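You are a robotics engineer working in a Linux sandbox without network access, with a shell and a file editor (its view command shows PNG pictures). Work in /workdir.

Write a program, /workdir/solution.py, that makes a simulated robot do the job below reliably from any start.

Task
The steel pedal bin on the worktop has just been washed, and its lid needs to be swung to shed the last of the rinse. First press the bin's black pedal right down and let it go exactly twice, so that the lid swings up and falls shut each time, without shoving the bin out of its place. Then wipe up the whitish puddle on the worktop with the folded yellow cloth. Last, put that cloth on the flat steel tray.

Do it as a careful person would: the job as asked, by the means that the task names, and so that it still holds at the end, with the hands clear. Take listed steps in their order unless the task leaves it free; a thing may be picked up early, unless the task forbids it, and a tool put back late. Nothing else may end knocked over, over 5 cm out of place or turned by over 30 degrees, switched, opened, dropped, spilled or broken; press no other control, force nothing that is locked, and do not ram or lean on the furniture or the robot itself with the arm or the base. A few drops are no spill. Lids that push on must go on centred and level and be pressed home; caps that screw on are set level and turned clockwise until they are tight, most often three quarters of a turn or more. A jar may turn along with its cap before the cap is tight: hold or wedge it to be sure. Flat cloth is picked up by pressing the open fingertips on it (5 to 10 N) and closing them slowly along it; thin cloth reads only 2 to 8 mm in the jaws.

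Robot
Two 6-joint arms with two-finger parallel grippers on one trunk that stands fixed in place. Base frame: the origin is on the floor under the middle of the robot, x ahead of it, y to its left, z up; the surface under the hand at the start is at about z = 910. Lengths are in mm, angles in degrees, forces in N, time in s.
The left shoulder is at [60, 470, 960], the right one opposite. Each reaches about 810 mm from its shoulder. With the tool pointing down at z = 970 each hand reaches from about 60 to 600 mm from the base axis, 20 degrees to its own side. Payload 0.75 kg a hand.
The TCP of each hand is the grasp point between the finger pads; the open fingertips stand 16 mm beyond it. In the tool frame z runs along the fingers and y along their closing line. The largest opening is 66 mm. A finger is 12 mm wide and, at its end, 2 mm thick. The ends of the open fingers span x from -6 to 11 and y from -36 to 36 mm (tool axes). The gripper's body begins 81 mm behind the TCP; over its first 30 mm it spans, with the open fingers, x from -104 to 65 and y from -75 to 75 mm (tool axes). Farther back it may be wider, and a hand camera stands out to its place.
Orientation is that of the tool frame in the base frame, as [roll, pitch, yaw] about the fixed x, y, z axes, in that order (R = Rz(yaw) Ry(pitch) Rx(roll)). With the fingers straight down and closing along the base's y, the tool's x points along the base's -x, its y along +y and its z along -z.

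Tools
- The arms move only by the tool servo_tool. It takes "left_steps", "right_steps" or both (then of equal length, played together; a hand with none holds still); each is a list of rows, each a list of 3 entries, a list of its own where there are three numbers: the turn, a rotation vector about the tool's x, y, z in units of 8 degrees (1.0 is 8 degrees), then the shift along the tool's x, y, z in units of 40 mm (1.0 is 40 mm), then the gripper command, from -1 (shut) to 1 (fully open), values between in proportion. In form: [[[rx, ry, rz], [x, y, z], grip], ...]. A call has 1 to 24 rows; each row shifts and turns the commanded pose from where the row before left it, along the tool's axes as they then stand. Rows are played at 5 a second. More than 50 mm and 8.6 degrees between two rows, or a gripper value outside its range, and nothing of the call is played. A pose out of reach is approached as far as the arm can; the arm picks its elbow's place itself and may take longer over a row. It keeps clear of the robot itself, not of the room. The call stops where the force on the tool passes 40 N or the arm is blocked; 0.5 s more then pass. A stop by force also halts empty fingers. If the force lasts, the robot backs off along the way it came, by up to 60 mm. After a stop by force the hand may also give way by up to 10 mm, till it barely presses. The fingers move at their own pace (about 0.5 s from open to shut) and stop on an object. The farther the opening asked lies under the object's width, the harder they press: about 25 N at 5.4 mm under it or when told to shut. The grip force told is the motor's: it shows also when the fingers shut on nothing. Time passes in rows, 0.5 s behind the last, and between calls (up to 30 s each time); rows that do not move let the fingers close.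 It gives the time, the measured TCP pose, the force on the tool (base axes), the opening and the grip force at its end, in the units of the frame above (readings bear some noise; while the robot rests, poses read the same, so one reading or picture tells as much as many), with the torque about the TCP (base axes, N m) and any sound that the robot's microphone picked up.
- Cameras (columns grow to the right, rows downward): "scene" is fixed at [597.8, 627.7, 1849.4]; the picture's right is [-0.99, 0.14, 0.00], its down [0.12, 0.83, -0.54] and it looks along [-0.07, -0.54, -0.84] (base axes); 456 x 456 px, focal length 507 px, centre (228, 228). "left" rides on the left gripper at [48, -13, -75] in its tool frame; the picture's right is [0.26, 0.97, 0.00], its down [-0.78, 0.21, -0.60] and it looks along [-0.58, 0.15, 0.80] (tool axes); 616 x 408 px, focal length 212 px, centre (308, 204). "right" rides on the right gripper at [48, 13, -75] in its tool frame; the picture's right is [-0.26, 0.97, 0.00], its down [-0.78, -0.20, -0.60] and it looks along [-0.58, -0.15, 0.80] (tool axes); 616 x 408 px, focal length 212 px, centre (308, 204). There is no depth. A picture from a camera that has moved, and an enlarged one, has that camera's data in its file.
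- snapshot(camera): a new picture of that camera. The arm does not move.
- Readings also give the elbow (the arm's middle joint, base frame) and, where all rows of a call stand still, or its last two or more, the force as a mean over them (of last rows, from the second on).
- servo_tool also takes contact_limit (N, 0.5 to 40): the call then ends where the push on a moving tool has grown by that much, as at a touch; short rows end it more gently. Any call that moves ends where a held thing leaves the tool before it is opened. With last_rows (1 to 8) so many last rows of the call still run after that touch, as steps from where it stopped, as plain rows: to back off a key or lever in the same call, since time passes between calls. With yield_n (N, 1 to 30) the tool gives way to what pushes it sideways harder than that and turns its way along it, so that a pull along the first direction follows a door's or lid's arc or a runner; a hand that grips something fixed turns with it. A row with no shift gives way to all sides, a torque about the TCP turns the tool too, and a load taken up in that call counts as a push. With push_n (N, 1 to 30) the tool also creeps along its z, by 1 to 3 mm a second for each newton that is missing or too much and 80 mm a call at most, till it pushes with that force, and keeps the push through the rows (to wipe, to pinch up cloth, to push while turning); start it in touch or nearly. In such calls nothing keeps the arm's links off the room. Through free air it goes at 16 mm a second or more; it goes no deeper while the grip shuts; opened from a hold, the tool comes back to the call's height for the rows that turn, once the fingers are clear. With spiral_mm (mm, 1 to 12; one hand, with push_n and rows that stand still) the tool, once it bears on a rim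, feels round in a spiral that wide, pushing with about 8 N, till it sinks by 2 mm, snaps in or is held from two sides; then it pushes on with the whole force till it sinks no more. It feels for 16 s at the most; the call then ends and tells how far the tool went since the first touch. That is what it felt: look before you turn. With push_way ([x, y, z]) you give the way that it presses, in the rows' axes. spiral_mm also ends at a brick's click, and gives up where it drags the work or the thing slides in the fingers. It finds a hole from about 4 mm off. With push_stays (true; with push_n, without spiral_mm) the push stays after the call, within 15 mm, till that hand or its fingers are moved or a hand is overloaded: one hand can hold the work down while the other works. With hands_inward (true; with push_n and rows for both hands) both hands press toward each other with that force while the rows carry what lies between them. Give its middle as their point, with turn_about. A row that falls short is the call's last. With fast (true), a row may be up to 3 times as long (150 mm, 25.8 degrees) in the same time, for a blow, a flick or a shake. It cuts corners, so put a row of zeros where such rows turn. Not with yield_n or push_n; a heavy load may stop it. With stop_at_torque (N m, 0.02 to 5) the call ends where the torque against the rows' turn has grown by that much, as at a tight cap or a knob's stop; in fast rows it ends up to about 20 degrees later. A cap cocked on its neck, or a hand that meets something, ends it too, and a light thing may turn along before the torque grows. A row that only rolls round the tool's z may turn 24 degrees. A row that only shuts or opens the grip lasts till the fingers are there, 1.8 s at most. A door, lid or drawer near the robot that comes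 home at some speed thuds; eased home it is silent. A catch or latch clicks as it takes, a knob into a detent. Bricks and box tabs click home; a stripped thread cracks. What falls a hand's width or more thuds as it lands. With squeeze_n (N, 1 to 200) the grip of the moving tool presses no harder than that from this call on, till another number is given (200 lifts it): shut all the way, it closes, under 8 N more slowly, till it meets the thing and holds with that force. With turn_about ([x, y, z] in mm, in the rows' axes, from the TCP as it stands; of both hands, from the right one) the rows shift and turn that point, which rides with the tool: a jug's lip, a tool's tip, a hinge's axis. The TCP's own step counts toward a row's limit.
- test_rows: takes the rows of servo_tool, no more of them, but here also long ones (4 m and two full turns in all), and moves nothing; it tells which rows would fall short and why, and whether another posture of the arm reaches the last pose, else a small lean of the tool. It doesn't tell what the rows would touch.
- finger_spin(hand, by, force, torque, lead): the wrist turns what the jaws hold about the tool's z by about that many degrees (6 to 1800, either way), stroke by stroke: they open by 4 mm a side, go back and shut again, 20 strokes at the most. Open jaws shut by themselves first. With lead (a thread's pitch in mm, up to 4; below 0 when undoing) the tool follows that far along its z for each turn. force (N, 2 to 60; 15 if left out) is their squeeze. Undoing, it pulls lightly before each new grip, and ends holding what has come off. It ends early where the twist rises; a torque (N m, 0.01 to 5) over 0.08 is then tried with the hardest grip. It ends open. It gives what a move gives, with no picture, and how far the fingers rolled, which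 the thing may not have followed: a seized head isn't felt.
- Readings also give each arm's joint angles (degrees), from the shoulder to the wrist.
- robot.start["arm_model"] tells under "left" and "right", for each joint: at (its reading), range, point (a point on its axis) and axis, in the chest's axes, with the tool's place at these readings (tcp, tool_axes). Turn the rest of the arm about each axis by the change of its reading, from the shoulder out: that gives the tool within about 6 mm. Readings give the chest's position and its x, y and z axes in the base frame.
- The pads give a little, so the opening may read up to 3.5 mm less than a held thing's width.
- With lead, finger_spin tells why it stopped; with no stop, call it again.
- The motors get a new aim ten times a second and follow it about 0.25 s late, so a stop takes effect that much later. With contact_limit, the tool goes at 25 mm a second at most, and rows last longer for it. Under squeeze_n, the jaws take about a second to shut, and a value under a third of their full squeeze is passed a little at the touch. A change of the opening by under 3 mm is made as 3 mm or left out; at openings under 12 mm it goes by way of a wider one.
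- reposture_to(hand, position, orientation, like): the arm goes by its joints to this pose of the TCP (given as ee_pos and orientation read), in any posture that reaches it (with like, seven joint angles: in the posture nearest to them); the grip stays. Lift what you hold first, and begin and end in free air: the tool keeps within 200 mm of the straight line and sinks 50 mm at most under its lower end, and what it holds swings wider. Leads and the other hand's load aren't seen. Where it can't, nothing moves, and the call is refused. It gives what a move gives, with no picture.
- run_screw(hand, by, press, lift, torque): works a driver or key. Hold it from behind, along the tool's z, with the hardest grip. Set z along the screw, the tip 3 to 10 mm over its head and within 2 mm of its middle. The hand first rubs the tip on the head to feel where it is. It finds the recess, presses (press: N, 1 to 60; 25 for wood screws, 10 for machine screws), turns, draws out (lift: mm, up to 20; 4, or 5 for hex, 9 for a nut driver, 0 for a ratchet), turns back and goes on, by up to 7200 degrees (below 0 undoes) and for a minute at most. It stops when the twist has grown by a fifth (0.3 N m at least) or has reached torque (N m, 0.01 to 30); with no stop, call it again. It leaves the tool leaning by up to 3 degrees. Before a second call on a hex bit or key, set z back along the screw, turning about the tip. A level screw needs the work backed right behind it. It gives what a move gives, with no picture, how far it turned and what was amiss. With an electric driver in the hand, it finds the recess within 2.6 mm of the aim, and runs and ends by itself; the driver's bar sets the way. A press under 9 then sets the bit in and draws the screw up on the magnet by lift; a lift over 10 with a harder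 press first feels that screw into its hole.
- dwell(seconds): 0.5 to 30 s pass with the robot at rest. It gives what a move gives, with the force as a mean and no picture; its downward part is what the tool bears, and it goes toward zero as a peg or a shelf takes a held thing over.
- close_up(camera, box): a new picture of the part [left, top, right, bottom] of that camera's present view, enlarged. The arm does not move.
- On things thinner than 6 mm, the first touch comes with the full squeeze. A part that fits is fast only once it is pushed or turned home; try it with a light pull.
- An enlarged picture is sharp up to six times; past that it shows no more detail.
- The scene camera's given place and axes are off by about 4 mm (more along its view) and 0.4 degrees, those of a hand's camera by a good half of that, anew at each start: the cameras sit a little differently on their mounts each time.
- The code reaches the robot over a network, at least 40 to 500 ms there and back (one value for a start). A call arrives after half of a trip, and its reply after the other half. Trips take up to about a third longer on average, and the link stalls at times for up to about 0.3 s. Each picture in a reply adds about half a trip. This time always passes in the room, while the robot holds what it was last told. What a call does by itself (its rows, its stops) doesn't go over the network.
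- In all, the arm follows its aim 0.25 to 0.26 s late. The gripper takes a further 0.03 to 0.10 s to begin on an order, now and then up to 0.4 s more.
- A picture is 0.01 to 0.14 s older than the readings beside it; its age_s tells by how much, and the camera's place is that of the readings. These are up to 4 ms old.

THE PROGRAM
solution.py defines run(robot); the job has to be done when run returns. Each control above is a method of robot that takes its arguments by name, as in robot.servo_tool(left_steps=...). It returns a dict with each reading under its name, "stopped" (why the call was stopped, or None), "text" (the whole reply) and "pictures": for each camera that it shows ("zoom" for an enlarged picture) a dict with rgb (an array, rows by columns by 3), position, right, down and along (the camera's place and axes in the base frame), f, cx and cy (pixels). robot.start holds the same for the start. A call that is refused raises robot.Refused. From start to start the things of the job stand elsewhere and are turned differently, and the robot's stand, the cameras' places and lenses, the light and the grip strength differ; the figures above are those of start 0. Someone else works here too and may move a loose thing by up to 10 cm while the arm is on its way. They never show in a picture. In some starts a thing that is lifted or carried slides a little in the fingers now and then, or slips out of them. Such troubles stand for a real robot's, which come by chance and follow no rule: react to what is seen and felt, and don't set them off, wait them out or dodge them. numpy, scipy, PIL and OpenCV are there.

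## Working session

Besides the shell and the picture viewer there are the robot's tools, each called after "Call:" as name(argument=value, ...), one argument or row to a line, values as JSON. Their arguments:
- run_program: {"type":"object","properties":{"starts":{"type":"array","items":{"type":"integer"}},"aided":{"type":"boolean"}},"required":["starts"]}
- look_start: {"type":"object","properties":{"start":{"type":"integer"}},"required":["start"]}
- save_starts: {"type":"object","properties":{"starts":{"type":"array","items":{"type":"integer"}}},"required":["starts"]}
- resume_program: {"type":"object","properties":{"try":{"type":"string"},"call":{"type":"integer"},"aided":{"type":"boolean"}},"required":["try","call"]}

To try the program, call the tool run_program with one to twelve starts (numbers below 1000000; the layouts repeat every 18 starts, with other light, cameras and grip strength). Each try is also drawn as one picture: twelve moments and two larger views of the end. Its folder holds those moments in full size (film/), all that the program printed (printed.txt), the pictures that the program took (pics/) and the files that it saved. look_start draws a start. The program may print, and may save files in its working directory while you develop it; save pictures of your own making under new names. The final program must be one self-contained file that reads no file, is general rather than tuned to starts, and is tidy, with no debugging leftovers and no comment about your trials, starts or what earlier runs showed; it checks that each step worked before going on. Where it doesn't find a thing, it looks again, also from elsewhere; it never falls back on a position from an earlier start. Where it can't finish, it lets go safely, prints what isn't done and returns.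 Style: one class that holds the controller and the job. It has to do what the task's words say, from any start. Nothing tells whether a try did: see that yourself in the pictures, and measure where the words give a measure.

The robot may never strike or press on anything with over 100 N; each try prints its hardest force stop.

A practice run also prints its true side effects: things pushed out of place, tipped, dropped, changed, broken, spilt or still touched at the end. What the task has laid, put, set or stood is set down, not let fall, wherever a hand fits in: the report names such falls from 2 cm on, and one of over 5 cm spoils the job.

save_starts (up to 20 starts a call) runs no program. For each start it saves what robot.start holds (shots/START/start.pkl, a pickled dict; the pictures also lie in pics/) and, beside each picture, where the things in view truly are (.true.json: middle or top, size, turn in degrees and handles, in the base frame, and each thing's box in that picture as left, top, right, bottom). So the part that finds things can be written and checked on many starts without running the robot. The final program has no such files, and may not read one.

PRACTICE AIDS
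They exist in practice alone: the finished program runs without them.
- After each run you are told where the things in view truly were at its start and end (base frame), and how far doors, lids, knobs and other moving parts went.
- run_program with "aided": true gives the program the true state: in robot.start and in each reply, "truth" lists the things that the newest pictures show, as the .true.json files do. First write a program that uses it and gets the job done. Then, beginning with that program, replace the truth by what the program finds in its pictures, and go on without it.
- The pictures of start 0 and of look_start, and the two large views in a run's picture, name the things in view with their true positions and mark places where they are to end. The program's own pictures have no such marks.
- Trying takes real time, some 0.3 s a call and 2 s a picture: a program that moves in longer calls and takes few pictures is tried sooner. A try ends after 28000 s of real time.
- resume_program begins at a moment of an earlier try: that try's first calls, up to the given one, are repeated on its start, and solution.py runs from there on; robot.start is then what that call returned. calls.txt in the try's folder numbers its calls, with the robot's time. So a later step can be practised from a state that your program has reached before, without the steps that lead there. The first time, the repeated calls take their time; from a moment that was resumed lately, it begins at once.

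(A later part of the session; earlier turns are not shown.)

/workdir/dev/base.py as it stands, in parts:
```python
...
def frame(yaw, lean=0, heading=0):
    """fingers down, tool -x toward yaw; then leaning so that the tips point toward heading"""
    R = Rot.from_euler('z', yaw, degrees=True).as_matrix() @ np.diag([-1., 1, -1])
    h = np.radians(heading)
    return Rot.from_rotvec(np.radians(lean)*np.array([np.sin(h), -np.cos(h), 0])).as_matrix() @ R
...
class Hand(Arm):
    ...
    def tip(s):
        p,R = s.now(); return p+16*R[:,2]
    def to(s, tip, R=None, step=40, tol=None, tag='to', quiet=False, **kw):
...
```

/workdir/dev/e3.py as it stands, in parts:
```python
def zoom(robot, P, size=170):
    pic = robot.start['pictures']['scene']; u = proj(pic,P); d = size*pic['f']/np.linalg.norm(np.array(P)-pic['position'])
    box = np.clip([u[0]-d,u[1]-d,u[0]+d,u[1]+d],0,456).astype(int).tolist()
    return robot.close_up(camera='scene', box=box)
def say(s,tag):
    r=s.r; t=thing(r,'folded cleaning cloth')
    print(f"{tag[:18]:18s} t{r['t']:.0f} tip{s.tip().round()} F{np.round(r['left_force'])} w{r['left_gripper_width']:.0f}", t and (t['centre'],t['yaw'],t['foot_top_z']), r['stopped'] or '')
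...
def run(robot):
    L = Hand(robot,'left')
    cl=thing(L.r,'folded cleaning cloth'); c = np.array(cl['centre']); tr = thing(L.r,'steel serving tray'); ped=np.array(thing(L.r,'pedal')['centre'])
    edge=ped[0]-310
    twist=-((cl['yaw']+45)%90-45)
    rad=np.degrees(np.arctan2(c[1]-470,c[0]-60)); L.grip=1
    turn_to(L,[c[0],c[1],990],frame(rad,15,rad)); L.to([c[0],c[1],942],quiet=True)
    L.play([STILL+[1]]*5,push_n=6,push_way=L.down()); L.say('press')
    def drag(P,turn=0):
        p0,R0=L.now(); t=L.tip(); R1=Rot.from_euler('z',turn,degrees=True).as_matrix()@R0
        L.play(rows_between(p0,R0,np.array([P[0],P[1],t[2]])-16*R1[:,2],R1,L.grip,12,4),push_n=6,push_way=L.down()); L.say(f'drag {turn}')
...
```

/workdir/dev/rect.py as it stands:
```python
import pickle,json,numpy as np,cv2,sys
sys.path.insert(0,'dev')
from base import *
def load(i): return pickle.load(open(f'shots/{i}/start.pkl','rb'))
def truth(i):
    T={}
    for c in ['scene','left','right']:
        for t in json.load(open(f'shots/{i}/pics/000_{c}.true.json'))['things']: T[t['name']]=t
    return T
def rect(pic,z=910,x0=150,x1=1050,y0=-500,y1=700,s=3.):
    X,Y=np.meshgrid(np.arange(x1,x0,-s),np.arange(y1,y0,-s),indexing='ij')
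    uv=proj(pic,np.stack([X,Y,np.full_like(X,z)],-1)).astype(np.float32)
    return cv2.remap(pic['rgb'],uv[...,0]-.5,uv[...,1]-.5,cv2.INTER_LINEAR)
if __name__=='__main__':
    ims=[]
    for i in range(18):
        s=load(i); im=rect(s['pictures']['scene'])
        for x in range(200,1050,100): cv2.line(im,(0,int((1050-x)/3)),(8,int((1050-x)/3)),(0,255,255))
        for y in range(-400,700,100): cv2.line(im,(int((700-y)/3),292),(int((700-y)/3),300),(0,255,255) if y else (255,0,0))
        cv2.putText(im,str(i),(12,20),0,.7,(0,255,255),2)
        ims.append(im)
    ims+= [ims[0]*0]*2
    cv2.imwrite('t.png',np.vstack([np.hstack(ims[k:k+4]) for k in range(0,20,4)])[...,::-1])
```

View /workdir/t.png

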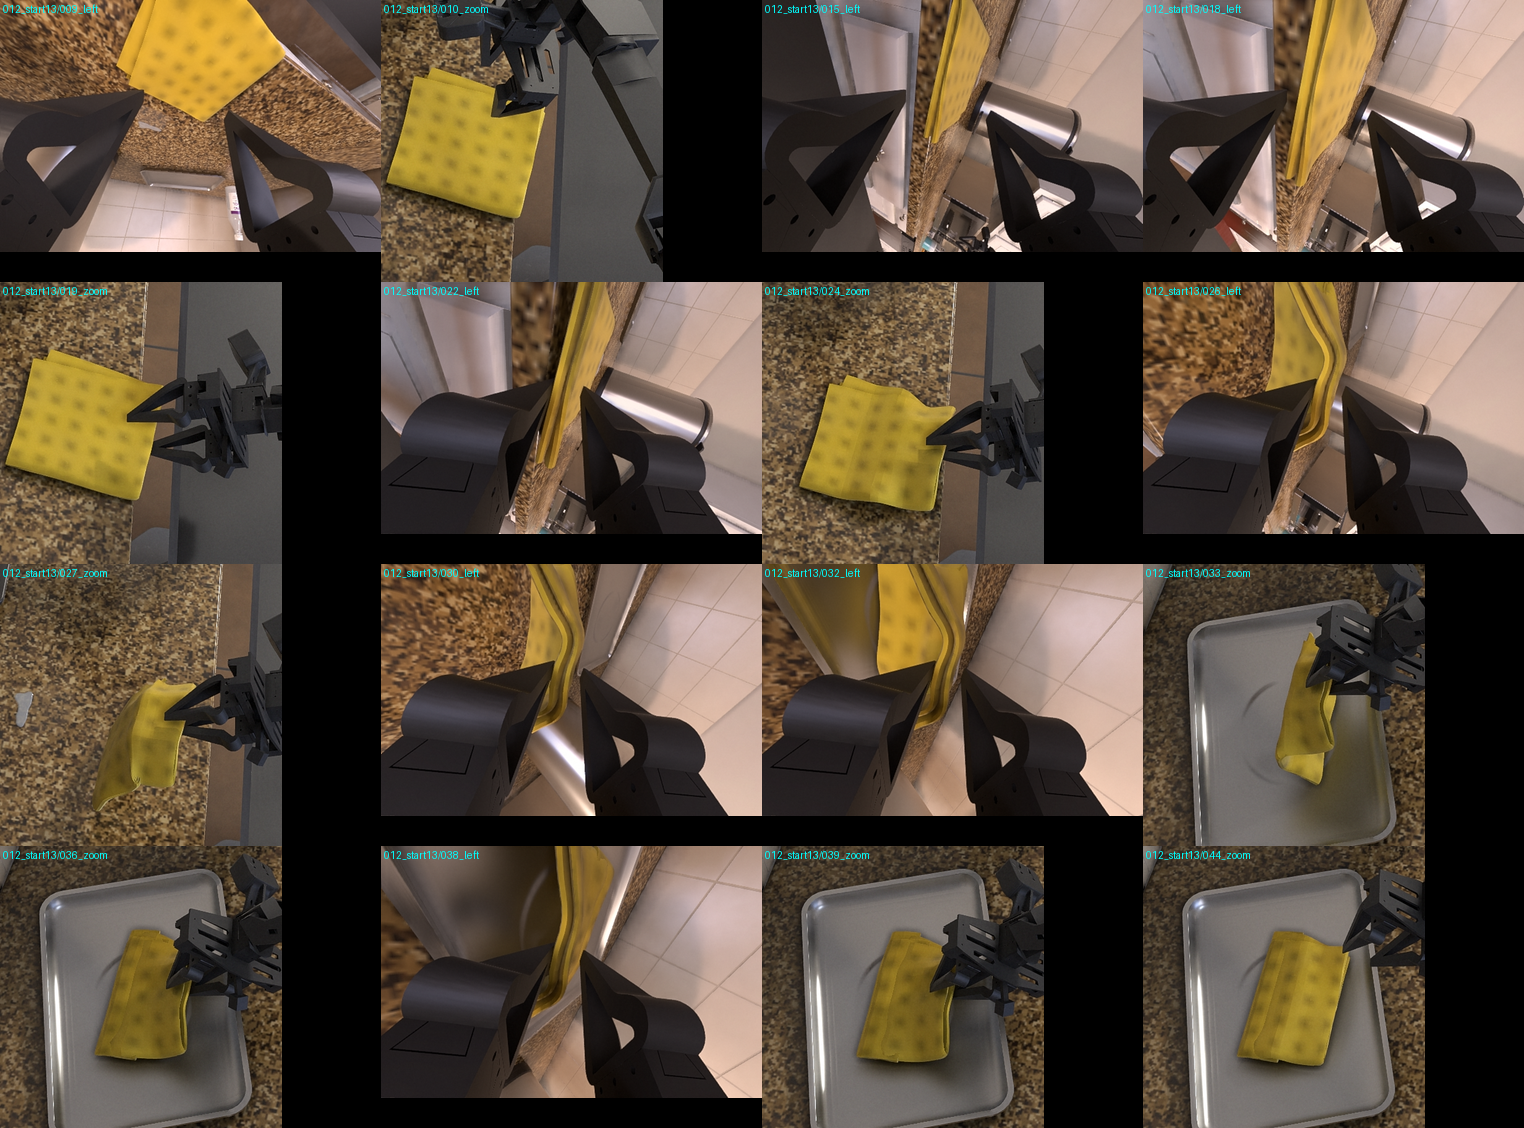

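Call:
save_starts(
  starts=[18,19,20,21,22,23,24,25,26,27,28,29,30,31,32,33,34,35,36,37],
)

```text
shots/18: start.pkl, pics/000_scene.true.json, pics/000_right.true.json, pics/000_left.true.json
shots/19: start.pkl, pics/000_scene.true.json, pics/000_right.true.json, pics/000_left.true.json
shots/20: start.pkl, pics/000_scene.true.json, pics/000_right.true.json, pics/000_left.true.json
shots/21: start.pkl, pics/000_scene.true.json, pics/000_right.true.json, pics/000_left.true.json
shots/22: start.pkl, pics/000_scene.true.json, pics/000_right.true.json, pics/000_left.true.json
shots/23: start.pkl, pics/000_scene.true.json, pics/000_right.true.json, pics/000_left.true.json
shots/24: start.pkl, pics/000_scene.true.json, pics/000_right.true.json, pics/000_left.true.json
shots/25: start.pkl, pics/000_scene.true.json, pics/000_right.true.json, pics/000_left.true.json
shots/26: start.pkl, pics/000_scene.true.json, pics/000_right.true.json, pics/000_left.true.json
shots/27: start.pkl, pics/000_scene.true.json, pics/000_right.true.json, pics/000_left.true.json
shots/28: start.pkl, pics/000_scene.true.json, pics/000_right.true.json, pics/000_left.true.json
shots/29: start.pkl, pics/000_scene.true.json, pics/000_right.true.json, pics/000_left.true.json
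shots/30: start.pkl, pics/000_scene.true.json, pics/000_right.true.json, pics/000_left.true.json
shots/31: start.pkl, pics/000_scene.true.json, pics/000_right.true.json, pics/000_left.true.json
shots/32: start.pkl, pics/000_scene.true.json, pics/000_right.true.json, pics/000_left.true.json
shots/33: start.pkl, pics/000_scene.true.json, pics/000_right.true.json, pics/000_left.true.json
shots/34: start.pkl, pics/000_scene.true.json, pics/000_right.true.json, pics/000_left.true.json
shots/35: start.pkl, pics/000_scene.true.json, pics/000_right.true.json, pics/000_left.true.json
shots/36: start.pkl, pics/000_scene.true.json, pics/000_right.true.json, pics/000_left.true.json
shots/37: start.pkl, pics/000_scene.true.json, pics/000_right.true.json, pics/000_left.true.json
```

Call:
save_starts(
  starts=[38,39,40,41,42,43,44,45,46,47,48,49,50,51,52,53],
)

```text
shots/38: start.pkl, pics/000_scene.true.json, pics/000_right.true.json, pics/000_left.true.json
shots/39: start.pkl, pics/000_scene.true.json, pics/000_right.true.json, pics/000_left.true.json
shots/40: start.pkl, pics/000_scene.true.json, pics/000_right.true.json, pics/000_left.true.json
shots/41: start.pkl, pics/000_scene.true.json, pics/000_right.true.json, pics/000_left.true.json
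shots/42: start.pkl, pics/000_scene.true.json, pics/000_right.true.json, pics/000_left.true.json
shots/43: start.pkl, pics/000_scene.true.json, pics/000_right.true.json, pics/000_left.true.json
shots/44: start.pkl, pics/000_scene.true.json, pics/000_right.true.json, pics/000_left.true.json
shots/45: start.pkl, pics/000_scene.true.json, pics/000_right.true.json, pics/000_left.true.json
shots/46: start.pkl, pics/000_scene.true.json, pics/000_right.true.json, pics/000_left.true.json
shots/47: start.pkl, pics/000_scene.true.json, pics/000_right.true.json, pics/000_left.true.json
shots/48: start.pkl, pics/000_scene.true.json, pics/000_right.true.json, pics/000_left.true.json
shots/49: start.pkl, pics/000_scene.true.json, pics/000_right.true.json, pics/000_left.true.json
shots/50: start.pkl, pics/000_scene.true.json, pics/000_right.true.json, pics/000_left.true.json
shots/51: start.pkl, pics/000_scene.true.json, pics/000_right.true.json, pics/000_left.true.json
shots/52: start.pkl, pics/000_scene.true.json, pics/000_right.true.json, pics/000_left.true.json
shots/53: start.pkl, pics/000_scene.true.json, pics/000_right.true.json, pics/000_left.true.json
```

```bash
cd /workdir && python3 - <<'EOF'
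import sys; sys.path.insert(0,'dev')
from rect import *
ims=[]
for i in range(18,54):
    s=load(i); im=cv2.resize(s['pictures']['scene']['rgb'],(228,228),interpolation=cv2.INTER_AREA)
    cv2.putText(im,str(i),(2,16),0,.5,(0,255,255),1); ims.append(im)
    T=truth(i);T0=truth(i%18)
    for k in ('pedal','folded cleaning cloth','steel serving tray'):
        if k not in T or k not in T0 or T[k]['centre']!=T0[k]['centre']: print(i,k,T.get(k,{}).get('centre'),T0.get(k,{}).get('centre'))
cv2.imwrite('t.png',np.vstack([np.hstack(ims[k:k+6]) for k in range(0,36,6)])[...,::-1])
print([ (i,np.round(load(i)['pictures']['scene']['position']).tolist()) for i in (0,18,36,2,20,38)])
EOF
```

```text
[(0, [598.0, 628.0, 1849.0]), (18, [177.0, -640.0, 1955.0]), (36, [726.0, 512.0, 1935.0]), (2, [157.0, -992.0, 1712.0]), (20, [502.0, 682.0, 2258.0]), (38, [485.0, 800.0, 2160.0])]
```

View /workdir/t.png

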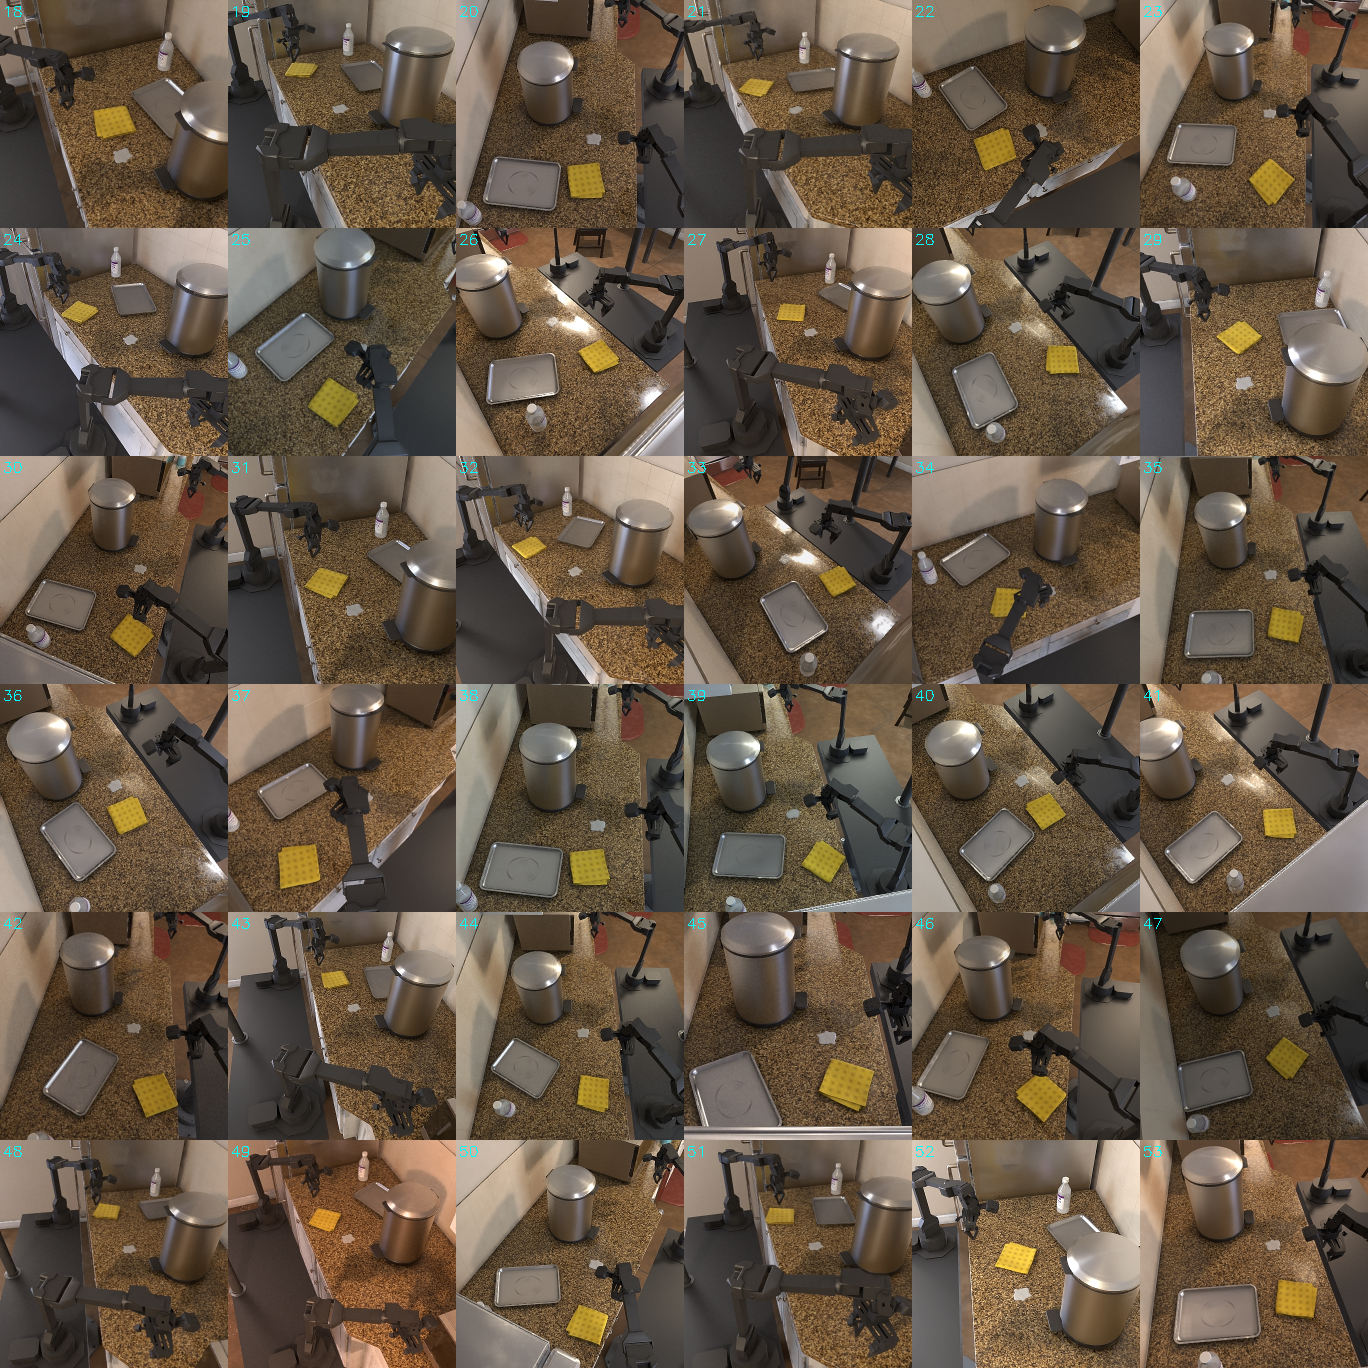

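```bash
cd /workdir && cat > dev/e4.py <<'EOF'
Hand.say=lambda s,tag: None
def run(robot):
    L = Hand(robot,'left'); A = Hand(robot,'right'); D=[]
    def snap(c,tag):
        r=robot.snapshot(camera=c); p=dict(r['pictures'][c]); D.append((tag,c,p))
    A.to([300,-480,1150],frame(0,10,0))
    L.to([330,330,1170],frame(-10,5,-10)); snap('left','L1')
    L.to([520,290,1200],frame(-15,30,-15)); snap('left','L2')
    L.to([400,60,1170],frame(-30,10,-30)); snap('left','L3')
    L.to([200,470,1150],frame(0,0,0))
    A.to([400,-200,1170],frame(10,15,10)); snap('right','R1')
    A.to([200,-470,1150],frame(0,0,0)); snap('scene','S')
    pickle.dump(D,open('views.pkl','wb'))
    print(L.tip().round(),A.tip().round())
EOF
cat dev/base.py dev/e4.py > solution.py
```

```text
(no output)
```

Call:
run_program(
  starts=[11],
  aided=true,
)

```text
start 11: the program ran to its end; ended at 16 s after 12 calls; force stops 0; side effects: spare rag was laid on the spill, not wiped over it; picture: runs/015_start11/film.png
truly, at the start (base frame, mm): pedal middle [550.0, -150.0, 949.0], turned to -0.0 degrees (shut 0.0, open 6.0); folded cleaning cloth middle [473.0, 288.0, 920.0], turned 123.0 degrees; steel serving tray middle [836.0, 288.0, 919.0], turned 88.0 degrees; microwave door middle [527.0, -914.0, 1064.0], turned to 0.0 degrees (shut 0.0, open 100.0); cutlery drawer middle [553.0, -776.0, 757.0], slid to 0.0 (shut 0.0, open 360.0); towel drawer middle [453.0, 400.0, 757.0], slid to 0.0 (shut 0.0, open 360.0)
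truly, at the end (base frame, mm): pedal middle [550.0, -150.0, 949.0], turned to -0.0 degrees (shut 0.0, open 6.0); folded cleaning cloth middle [473.0, 288.0, 920.0], turned 123.0 degrees; steel serving tray middle [836.0, 288.0, 919.0], turned 88.0 degrees
truly, parts that move: pedal turns from 0 (shut) to 6 (open) degrees: -0 at the start, -0 to -0 on the way, -0 at the end; microwave door turns from 0 (shut) to 100 (open) degrees: 0 at the start, 0 to 0 on the way, 0 at the end; cutlery drawer slides from 0 (shut) to 360 (open) mm: 0 at the start, 0 to 0 on the way, 0 at the end; towel drawer slides from 0 (shut) to 360 (open) mm: 0 at the start, 0 to 0 on the way, 0 at the end; pedal bin lid turns from 0 (shut) to 94 (open) degrees: -0 at the start, -0 to -0 on the way, -0 at the end; gadget drawer slides from 0 (shut) to 360 (open) mm: 0 at the start, 0 to 0 on the way, 0 at the end
[ 206.  466. 1144.] [ 204. -466. 1149.]
```

```bash
cd /workdir && cat > dev/sv.py <<'EOF'
import sys; sys.path.insert(0,'dev')
from rect import *
D=pickle.load(open(sys.argv[1]+'/views.pkl','rb'))
top=[cv2.resize(p['rgb'],(360,240)) for _,_,p in D]
bot=[cv2.resize(rect(p),(360,270)) for _,_,p in D]
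cv2.imwrite('t.png',np.vstack([np.hstack(top),np.hstack(bot)])[...,::-1])
EOF
python3 dev/sv.py runs/015_start11
```

```text
(no output)
```

View /workdir/t.png

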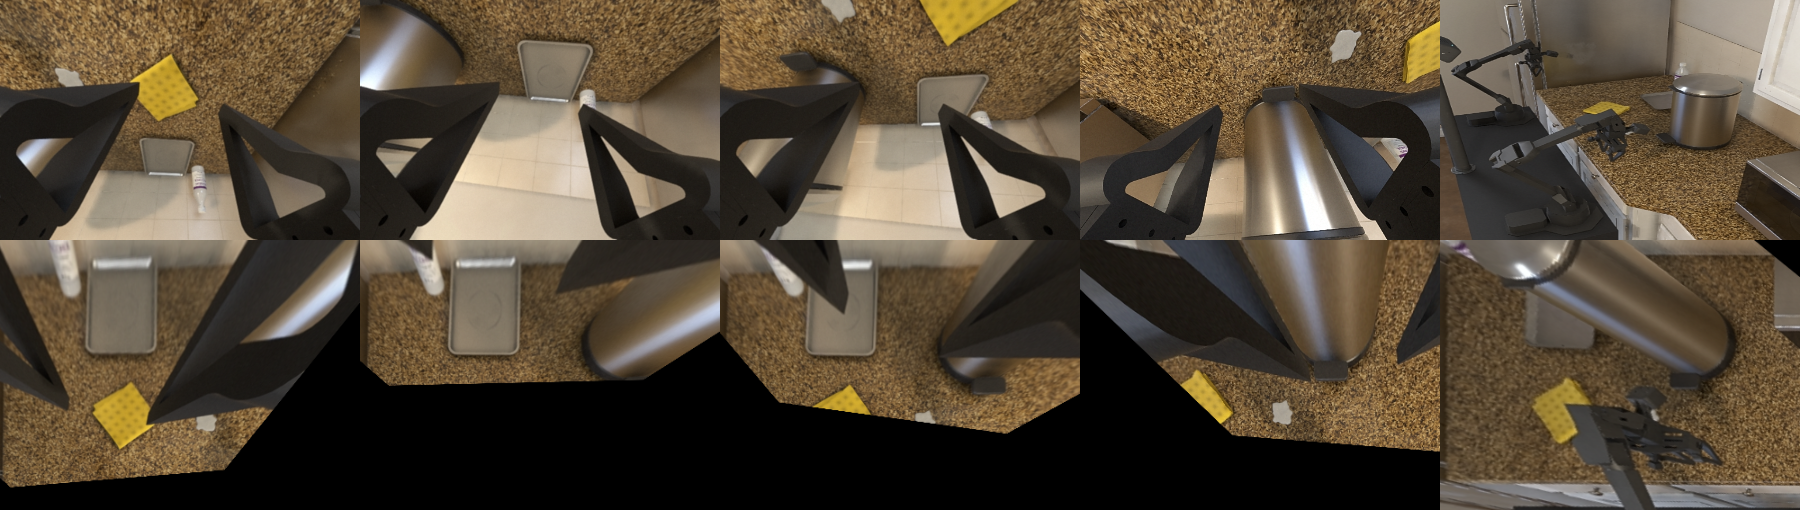

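```bash
cd /workdir && cat > dev/aided.py <<'EOF'
import pickle
import numpy as np
from scipy.spatial.transform import Rotation as Rot
np.set_printoptions(suppress=True, linewidth=200)

UP = np.array([0., 0., 1.])
SH = {'left': np.array([60., 470., 960.]), 'right': np.array([60., -470., 960.])}
def unit(a): return np.array([np.cos(np.radians(a)), np.sin(np.radians(a)), 0.])
def bearing(v): return np.degrees(np.arctan2(v[1], v[0]))
def wrap(a, p=360): return (a+p/2) % p-p/2
def at(p, z): return np.array([p[0], p[1], z], float)
def frame(heading, lean, roll=0):
    return Rot.from_euler('ZYZ', [heading, -lean, roll], degrees=True).as_matrix() @ np.diag([-1., 1, -1])

class Job:
    def __init__(s, robot):
        s.robot, s.r, s.jaw, s.log, s.T = robot, robot.start, {'left': 1, 'right': 1}, [], {}
        s.note(robot.start); s.heard = ''
    def note(s, r):
        for t in r.get('truth', []): s.T[t['name']] = t
    def cloth(s):
        t = s.T['folded cleaning cloth']; return at(t['centre'], 930), t['yaw']
    def say(s, tag, h='left'):
        t = s.T['folded cleaning cloth']
        print(f"{tag:9s} t{s.r['t']:.0f} tip{s.pose(h)[0].round()} F{np.round(s.r[h+'_force'])} w{s.r[h+'_gripper_width']:.0f}", (t['centre'], t['yaw'], t['foot_top_z']) if h == 'left' else '', s.heard)
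        s.heard = ''
    def pose(s, h):
        R = Rot.from_euler('xyz', s.r[h+'_orientation'], degrees=True).as_matrix()
        return np.array(s.r[h+'_ee_pos'])+16*R[:, 2], R
    def play(s, h, rows, **kw):
        for i in range(0, len(rows), 24):
            s.r = s.robot.servo_tool(**{h+'_steps': rows[i:i+24]}, **kw); s.note(s.r)
            s.heard += ''.join(w+' ' for w in ('click', 'thud') if w in s.r['text'])
            if s.r['stopped']: print('STOP', s.r['stopped']); break
    def move(s, h, tip, R=None, step=40, turn=8, tol=None, push=None):
        for k in range(3 if tol else 1):
            p0, R0 = s.pose(h); R = R0 if R is None else R
            d = np.array(tip, float)-16*R[:, 2]-(p0-16*R0[:, 2]); rv = Rot.from_matrix(R0.T@R).as_rotvec(degrees=True)
            if push: d[2] = 0
            n = int(max(np.linalg.norm(d)/step, np.linalg.norm(rv)/turn))+1
            rows = [[(rv/n/8).tolist(), ((R0@Rot.from_rotvec(rv*i/n, degrees=True).as_matrix()).T@d/n/40).tolist(), s.jaw[h]] for i in range(n)]
            s.play(h, rows, **(dict(push_n=push, push_way=(-R0[2]).tolist()) if push else {}))
            if tol and np.linalg.norm((s.pose(h)[0]-tip)[:2 if push else 3]) < tol: break
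    def grip(s, h, g, n=2):
        s.jaw[h] = g; s.play(h, [[[0, 0, 0], [0, 0, 0], g]]*n)
    def look(s, tag, *cams):
        V = []
        for c in cams:
            if c == 'scene':
                p = s.robot.start['pictures']['scene']
                d = np.array([[x, y, 910.] for x in (230, 950) for y in (-380, 560)])-p['position']
                uv = np.stack([d@p['right'], d@p['down']], 1)/(d@p['along'])[:, None]*p['f']+[p['cx'], p['cy']]
                r = s.robot.close_up(camera='scene', box=np.clip([*uv.min(0), *uv.max(0)], 0, 456).astype(int).tolist()); pic = r['pictures']['zoom']
            else:
                r = s.robot.snapshot(camera=c); pic = r['pictures'][c]
            s.note(r)
            V.append(dict(pic, camera=c, tool=s.pose(c) if c != 'scene' else None, width=s.r[c+'_gripper_width'] if c != 'scene' else None))
        s.log.append((tag, V, dict(s.T)))
    def aim(s, h, P):
        d = at(P, 960)-SH[h]; D = np.linalg.norm(d); a = bearing(d)
        w = np.clip(D-60, 200, 420 if h == 'left' else 300)
        R = frame(a, max(0, np.degrees(np.arctan2(D-w+20, 340))-15))
        s.jaw[h] = 1
        s.move(h, at(SH[h]+w*unit(a), 1350)+216*R[:, 2], R)
    def rise(s, h, z):
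        s.move(h, at(s.pose(h)[0], z), step=25, tol=20)
    def press(s, P, R):
        s.jaw['left'] = 1
        s.move('left', at(P, 930)-110*R[:, 2], R); s.look('hover', 'left', 'scene')
        s.jaw['left'] = -1
        s.move('left', at(P, 950), R, step=25, tol=8)
        s.play('left', [[[0, 0, 0], [0, 0, 0], -1]]*8, push_n=6, push_way=(-s.pose('left')[1][2]).tolist()); s.say('press')
    def run(s):
        ped = np.array(s.T['pedal']['centre']); pud = at(ped+[-100, 178, 0], 910); edge = ped[0]-310
        tr = s.T['steel serving tray']; T = at(tr['centre'], 912)
        s.move('right', [280, -520, 1140], frame(0, 10)); s.aim('right', [560, -190]); s.aim('left', [400, 400]); s.look('pedal', 'right', 'scene', 'left')
        R = frame(0, 45, 90); P = at(ped-[4, 0, 0], 954)
        s.move('right', P-110*R[:, 2], R); s.look('pedal2', 'right', 'scene')
        s.jaw['right'] = -1
        for k in range(2):
            s.move('right', P+[0, 0, 25], R, step=25, tol=5); s.say('above', 'right'); zs = []
            for i in range(9):
                s.move('right', s.pose('right')[0]-[0, 0, 12], step=6); zs.append(f"{s.pose('right')[0][2]:.0f}/{s.r['right_force'][2]:.0f}{s.heard[:1]}"); s.heard = ''
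                if np.linalg.norm(s.r['right_force']) > 32: break
            print(*zs); s.say('down', 'right')
            s.move('right', s.pose('right')[0]+[0, 0, 110], step=25); s.say('up', 'right')
            s.r = s.robot.dwell(seconds=2); print('thud' in s.r['text'], end=' ')
        s.move('right', P-180*R[:, 2], R); s.jaw['right'] = 1; s.move('right', [230, -470, 1120], frame(0, 10))
        s.aim('left', T); s.look('tray', 'left')
        s.aim('left', pud); s.look('puddle', 'left', 'scene')
        c, yaw = s.cloth()
        D = np.linalg.norm((pud-SH['left'])[:2]); a = bearing(pud-SH['left'])
        R = frame(a, np.clip(np.degrees(np.arcsin(np.clip((D-540)/216, 0, 1))), 20, 48), -90)
        s.press(c, R)
        way = unit(a+180-20)
        s.move('left', pud+60*way, step=14, push=6)
        for k in range(4):
            s.move('left', pud-15*way, step=14, push=6); s.move('left', pud+70*way, step=14, push=6)
        s.say('wiped')
        s.move('left', [edge+110, 200, 0], step=14, push=6); s.say('staged')
        s.rise('left', 1020); s.aim('left', pud+[-50, 60, 0]); s.look('wiped', 'left', 'scene')
        for k in range(3):
            c, yaw = s.cloth(); tw = -wrap(yaw, 90)
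            if abs(tw) < 10 and abs(edge-(c[0]-82)-33) < 7: break
            R = frame(-50-tw/2, 10, -90); s.press(c, R); off = s.pose('left')[0]-c
            s.move('left', np.array([edge+82-33, 100 if k != 1 else 170, 0])+off, frame(-50+tw/2, 10, -90), step=12, turn=3, push=6, tol=5); s.say(f'twist{tw:.0f}')
            s.rise('left', 1020); s.aim('left', [edge+30, c[1]]); s.look('overhang', 'left', 'scene')
        c, yaw = s.cloth(); a = wrap(yaw, 90); R = frame(a, 65, -90)
        G = at(c-unit(a)*(c[0]-edge+6)/unit(a)[0], 926)
        s.move('left', G-unit(a)*60+[0, 0, 90], R); s.move('left', G-unit(a)*60+[0, 0, 10], R, tol=6); s.look('grasp', 'left')
        s.move('left', G, R, step=15, tol=3); s.grip('left', -1); s.say('shut')
        s.move('left', G+unit(a)*35+[0, 0, 40], R, step=12)
        s.move('left', G+unit(a)*130+[0, 0, 150], frame(a, 75, -90), step=18); s.say('hang')
        rt = bearing(T-SH['left']); h = rt+np.clip(wrap(tr['yaw']-rt, 90), -25, 25); u = unit(h)
        R0, R1 = frame(h, 80, -90), frame(h, 50, -90)
        A, B = at(T+57*u, 1054), at(T-49*u, 950)
        far = lambda p, R: np.linalg.norm(p-216*R[:, 2]-SH['left']) > 578
        while far(A, R0): A -= 2*u
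        while far(B, R1): B -= 2*u
        s.aim('right', [640, 170]); s.look('carry', 'right', 'scene', 'left')
        s.move('left', at(A-120*u, 1080), R0, step=25); s.move('left', at(A, 1075), R0, step=20, tol=12); s.say('over'); s.look('over', 'right', 'scene', 'left')
        E = at(A-106*u, 950)
        for f in np.linspace(0, 1, 6):
            s.move('left', A+(E-A)*f, frame(h, 80-30*f, -90), step=12)
            if f > .3: s.say(f'lay{f:.1f}')
        s.move('left', B, R1, step=10, tol=6); s.say('pushed')
        s.grip('left', 0.1); s.move('left', s.pose('left')[0]-70*R1[:, 2], step=12); s.rise('left', 1080); s.say('left')
        s.aim('left', T); s.look('end', 'left', 'scene', 'right')
def run(robot):
    j = Job(robot)
    try: j.run()
    finally: pickle.dump(j.log, open('views.pkl', 'wb'))
EOF
python3 -c "
import sys; sys.path.insert(0,'dev')
import aided, base, numpy as np
print(np.allclose(aided.frame(20,40,-90), base.frame(20-90,40,20)), np.allclose(aided.frame(20,40), base.frame(20,40,20)))" && cp dev/aided.py solution.py
```

```text
True True
```

Call:
run_program(
  starts=[26],
  aided=true,
)

```text
start 26: the program ran to its end; ended at 167 s after 109 calls; force stops 0; side effects: none; picture: runs/016_start26/film.png
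truly, at the start (base frame, mm): pedal middle [550.0, -150.0, 949.0], turned to -0.0 degrees (shut 0.0, open 6.0); folded cleaning cloth middle [404.0, 372.0, 920.0], turned 171.0 degrees; steel serving tray middle [773.0, 237.0, 919.0], turned 61.0 degrees; microwave door middle [527.0, -914.0, 1064.0], turned to 0.0 degrees (shut 0.0, open 100.0); cutlery drawer middle [553.0, -776.0, 757.0], slid to 0.0 (shut 0.0, open 360.0)
truly, at the end (base frame, mm): pedal middle [550.0, -150.0, 949.0], turned to -0.0 degrees (shut 0.0, open 6.0); folded cleaning cloth middle [767.0, 249.0, 936.0], turned 152.0 degrees; steel serving tray middle [773.0, 237.0, 919.0], turned 61.0 degrees; rubbing alcohol bottle cap middle [828.0, 460.0, 1103.0], turned -95.0 degrees; rubbing alcohol bottle middle [828.0, 460.0, 1009.0], turned -95.0 degrees; pedal bin lid middle [699.0, -150.0, 1273.0], turned to -0.0 degrees (shut 0.0, open 94.0); pedal bin middle [700.0, -150.0, 1082.0], turned -90.0 degrees
truly, parts that move: pedal turns from 0 (shut) to 6 (open) degrees: -0 at the start, -0 to 6.5 on the way, -0 at the end; microwave door turns from 0 (shut) to 100 (open) degrees: 0 at the start, 0 to 0 on the way, 0 at the end; cutlery drawer slides from 0 (shut) to 360 (open) mm: 0 at the start, 0 to 0 on the way, 0 at the end; pedal bin lid turns from 0 (shut) to 94 (open) degrees: -0 at the start, -0 to 45 on the way, -0 at the end; gadget drawer slides from 0 (shut) to 360 (open) mm: 0 at the start, 0 to 0 on the way, 0 at the end; towel drawer slides from 0 (shut) to 360 (open) mm: 0 at the start, 0 to 0 on the way, 0 at the end
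above     t14 tip[ 546. -150.  977.] F[-11.  -9.  -1.] w0  
972/5 961/6 956/10 956/17 952/20 938/18c 928/21 928/29 928/36
down      t26 tip[ 557. -145.  928.] F[-7.  1. 36.] w0  
up        t28 tip[ 553. -144.  960.] F[-0. -0. -8.] w0  
True above     t33 tip[ 546. -152.  978.] F[14. 14.  1.] w0  
972/2 969/5 962/6 956/9 956/14 953/19 941/19 928/19c 929/28
down      t46 tip[ 553. -149.  929.] F[-8. -3. 28.] w0  
up        t48 tip[ 550. -149.  972.] F[ 0.  0. -8.] w0  
True press     t71 tip[407. 371. 932.] F[ 0.  2. 16.] w0 ([407.0, 371.0, 920.0], 171.0, [909.0, 931.0]) 
wiped     t92 tip[423.  83. 931.] F[ 11. -15.  12.] w0 ([426.0, 84.0, 920.0], 172.0, [909.0, 932.0]) 
staged    t95 tip[351. 202. 931.] F[ 10. -12.   9.] w0 ([354.0, 205.0, 920.0], 174.0, [909.0, 931.0]) 
press     t111 tip[355. 206. 931.] F[ 4. -2. 18.] w0 ([354.0, 205.0, 920.0], 174.0, [909.0, 931.0]) 
twist6    t115 tip[292. 100. 930.] F[-5. 13.  9.] w0 ([293.0, 98.0, 920.0], 178.0, [909.0, 931.0]) 
shut      t131 tip[236. 101. 924.] F[-1. -2.  2.] w22 ([297.0, 98.0, 926.0], 178.0, [904.0, 947.0]) 
hang      t135 tip[ 362.   99. 1069.] F[-1. -1. -8.] w22 ([387.0, 97.0, 1022.0], 178.0, [950.0, 1094.0]) 
over      t146 tip[ 642.  230. 1088.] F[-16.   6.  -2.] w22 ([664.0, 210.0, 1038.0], 157.0, [966.0, 1111.0]) 
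lay0.4    t151 tip[ 671.  227. 1074.] F[-18.   7.  -4.] w22 ([692.0, 209.0, 1023.0], 160.0, [951.0, 1096.0]) 
lay0.6    t152 tip[ 678.  228. 1065.] F[-18.   5.  -2.] w22 ([699.0, 211.0, 1013.0], 162.0, [940.0, 1086.0]) 
lay0.8    t153 tip[ 681.  232. 1055.] F[-18.   6.  -2.] w22 ([702.0, 216.0, 1001.0], 163.0, [928.0, 1074.0]) 
lay1.0    t154 tip[ 682.  234. 1049.] F[-18.   5.  -2.] w22 ([702.0, 219.0, 994.0], 165.0, [920.0, 1068.0]) 
pushed    t158 tip[731. 260. 950.] F[-25.   5.  -2.] w22 ([767.0, 248.0, 936.0], 152.0, [896.0, 977.0]) 
left      t164 tip[ 685.  286. 1075.] F[-1. -1. -7.] w37 ([767.0, 249.0, 936.0], 152.0, [896.0, 976.0])
```

```bash
cd /workdir && cat runs/003_start0/printed.txt | cut -c1-170 | head -30; ls runs/003_start0/pics | grep png; python3 - <<'EOF'
import pickle
L=pickle.load(open('/workdir/runs/016_start26/views.pkl','rb'))
for k,t in L[-1][2].items(): print(k,{a:b for a,b in t.items() if a not in('name','box')})
EOF
```

```text
go [ 300. -450. 1130.] t 2.1 [303.8, -450.4, 1127.7] [-179.6, -0.5, 179.9] F [11.1, 0.1, 7.8] w 66.0 0.0 q [4.9, -19.9, 0.0, 97.4, -0.3, 103.1, 4.8] stop None
go [ 400. -150. 1060.] t 4.8 [395.7, -155.3, 1054.9] [-178.1, 44.5, -178.9] F [-6.8, -10.9, -3.0] w 0.0 18.5 q [58.4, 3.9, 0.0, 97.3, -43.8, 61.2, 73.8] stop None
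go [ 531.7 -150.   990.3] t 7.2 [528.0, -153.5, 985.9] [-178.1, 44.7, -178.8] F [-13.2, -9.8, -0.3] w 0.0 18.2 q [44.3, 22.7, 0.0, 84.0, -43.0, 47.7, 66.3] stop None
down [ 531.7 -150.   986.3] t 9.4 [530.2, -151.6, 985.2] [-178.7, 45.2, -179.0] F [-1.5, -0.5, 4.6] w 0.0 18.1 q [44.3, 23.0, 0.0, 83.9, -43.6, 46.9, 67.0] stop None
       -0.0 -0.0
down [ 531.7 -150.   982.3] t 10.4 [531.2, -150.7, 982.7] [-178.9, 45.4, -179.3] F [0.3, 2.1, 6.6] w 0.0 18.2 q [44.3, 23.3, 0.0, 83.9, -43.9, 46.6, 67.6] stop None
       -0.0 -0.0
down [ 531.7 -150.   978.3] t 11.5 [530.9, -151.2, 979.4] [-179.0, 45.4, -179.4] F [1.3, 1.6, 6.8] w 0.0 18.4 q [44.3, 23.4, 0.0, 84.4, -44.3, 46.1, 68.3] stop None
       -0.0 -0.0
down [ 531.7 -150.   974.3] t 12.6 [531.6, -150.8, 974.8] [-178.9, 45.4, -179.3] F [1.3, 1.9, 5.7] w 0.0 17.8 q [44.3, 23.8, 0.0, 84.7, -44.8, 45.7, 68.9] stop None
       -0.0 -0.0
down [ 531.7 -150.   970.3] t 13.7 [531.9, -150.7, 972.4] [-179.0, 45.6, -179.3] F [1.1, 3.6, 8.7] w 0.0 18.5 q [44.3, 23.9, 0.0, 85.1, -45.5, 45.1, 69.6] stop None
       0.0 -0.0
down [ 531.7 -150.   966.3] t 14.7 [532.3, -150.2, 972.3] [-179.1, 46.0, -179.3] F [2.8, 3.3, 8.7] w 0.0 18.0 q [44.3, 23.9, 0.0, 85.3, -46.1, 44.7, 70.2] stop None
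       0.0 -0.0
down [ 531.7 -150.   962.3] t 16.0 [533.1, -149.7, 972.3] [-179.4, 46.5, -179.3] F [2.1, 3.4, 11.5] w 0.0 18.3 q [44.3, 24.0, 0.0, 85.6, -46.9, 44.1, 70.9] stop None
       0.0 -0.0
down [ 531.7 -150.   958.3] t 17.0 [534.1, -149.3, 972.0] [-179.7, 47.0, -179.4] F [4.3, 5.9, 14.3] w 0.0 18.2 q [44.3, 24.0, 0.0, 85.9, -47.7, 43.5, 71.7] stop None
       0.0 -0.0
down [ 531.7 -150.   954.3] t 18.0 [534.8, -148.8, 972.0] [-179.9, 47.4, -179.4] F [5.3, 6.3, 14.7] w 0.0 18.1 q [44.3, 24.0, 0.0, 86.1, -48.2, 43.1, 72.2] stop None
       0.0 0.0
down [ 531.7 -150.   950.3] t 19.1 [535.3, -148.7, 971.9] [179.8, 47.7, -179.6] F [3.5, 5.5, 18.0] w 0.0 18.1 q [44.3, 24.0, 0.0, 86.2, -48.7, 42.7, 72.8] stop None
       0.0 0.0
down [ 531.7 -150.   946.3] t 20.2 [535.7, -148.7, 971.6] [179.5, 47.9, -179.9] F [3.7, 4.7, 17.9] w 0.0 17.9 q [44.3, 24.0, 0.0, 86.4, -49.2, 42.5, 73.4] stop None
       0.1 0.6
down [ 531.7 -150.   942.3] t 21.3 [536.2, -148.2, 970.5] [179.2, 48.2, -180.0] F [3.0, 4.6, 19.0] w 0.0 18.5 q [44.3, 24.0, 0.0, 86.7, -49.8, 41.9, 74.1] stop None
       0.3 2.9
down [ 531.7 -150.   938.3] t 22.3 [536.5, -148.1, 967.3] [179.1, 48.3, 179.9] F [2.6, 3.1, 20.3] w 0.0 18.0 q [44.3, 24.2, 0.0, 87.1, -50.4, 41.5, 74.8] stop None
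       1.0 10.3
down [ 531.7 -150.   934.3] t 23.4 [535.7, -148.8, 961.8] [179.1, 48.2, 179.9] F [1.5, 3.9, 19.0] w 0.0 18.1 q [44.3, 24.5, 0.0, 87.6, -51.0, 41.1, 75.8] stop None
000_left.png
000_right.png
000_scene.png
005_right.png
006_scene.png
033_right.png
034_scene.png
040_scene.png
043_left.png
047_left.png
048_zoom.png
052_left.png
053_zoom.png
056_left.png
057_zoom.png
059_left.png
060_zoom.png
063_left.png
064_zoom.png
pedal {'centre': [550.0, -150.0, 949.0], 'handles': [[547.0, -150.0, 954.0]], 'moves': 'turns', 'axis': [0.0, -1.0, 0.0], 'pivot': [795.0, -151.0, 946.0], 'now': -0.0, 'shut_open': [0.0, 6.0]}
folded cleaning cloth {'centre': [767.0, 249.0, 936.0], 'size': [161.0, 168.0, 20.0], 'yaw': 152.0, 'tilt': 10, 'foot_top_z': [896.0, 976.0]}
steel serving tray {'centre': [773.0, 237.0, 919.0], 'size': [220.0, 320.0, 18.0], 'yaw': 61.0, 'tilt': 0, 'foot_top_z': [910.0, 928.0]}
microwave door {'centre': [527.0, -914.0, 1064.0], 'moves': 'turns', 'axis': [0.0, 0.0, -1.0], 'pivot': [525.0, -692.0, 910.0], 'now': 0.0, 'shut_open': [0.0, 100.0]}
cutlery drawer {'centre': [553.0, -776.0, 757.0], 'handles': [[345.0, -776.0, 772.0]], 'moves': 'slides', 'axis': [-1.0, 0.0, 0.0], 'now': 0.0, 'shut_open': [0.0, 360.0]}
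pedal bin lid {'centre': [699.0, -150.0, 1273.0], 'handles': [[563.0, -150.0, 1261.0]], 'moves': 'turns', 'axis': [0.0, 1.0, 0.0], 'pivot': [825.0, -151.0, 1259.0], 'now': -0.0, 'shut_open': [0.0, 94.0]}
pedal bin {'centre': [700.0, -150.0, 1082.0], 'size': [250.0, 250.0, 345.0], 'yaw': -90.0, 'tilt': 0, 'foot_top_z': [910.0, 1255.0]}
rubbing alcohol bottle cap {'centre': [828.0, 460.0, 1103.0], 'size': [32.0, 32.0, 16.0], 'yaw': -95.0, 'tilt': 0, 'foot_top_z': [1095.0, 1111.0]}
rubbing alcohol bottle {'centre': [828.0, 460.0, 1009.0], 'size': [68.0, 68.0, 198.0], 'yaw': -95.0, 'tilt': 0, 'foot_top_z': [910.0, 1108.0]}
gadget drawer {'centre': [453.0, -170.0, 757.0], 'handles': [[245.0, -170.0, 772.0]], 'moves': 'slides', 'axis': [-1.0, 0.0, 0.0], 'now': 0.0, 'shut_open': [0.0, 360.0]}
towel drawer {'centre': [453.0, 400.0, 757.0], 'handles': [[245.0, 400.0, 772.0]], 'moves': 'slides', 'axis': [-1.0, 0.0, 0.0], 'now': 0.0, 'shut_open': [0.0, 360.0]}
```

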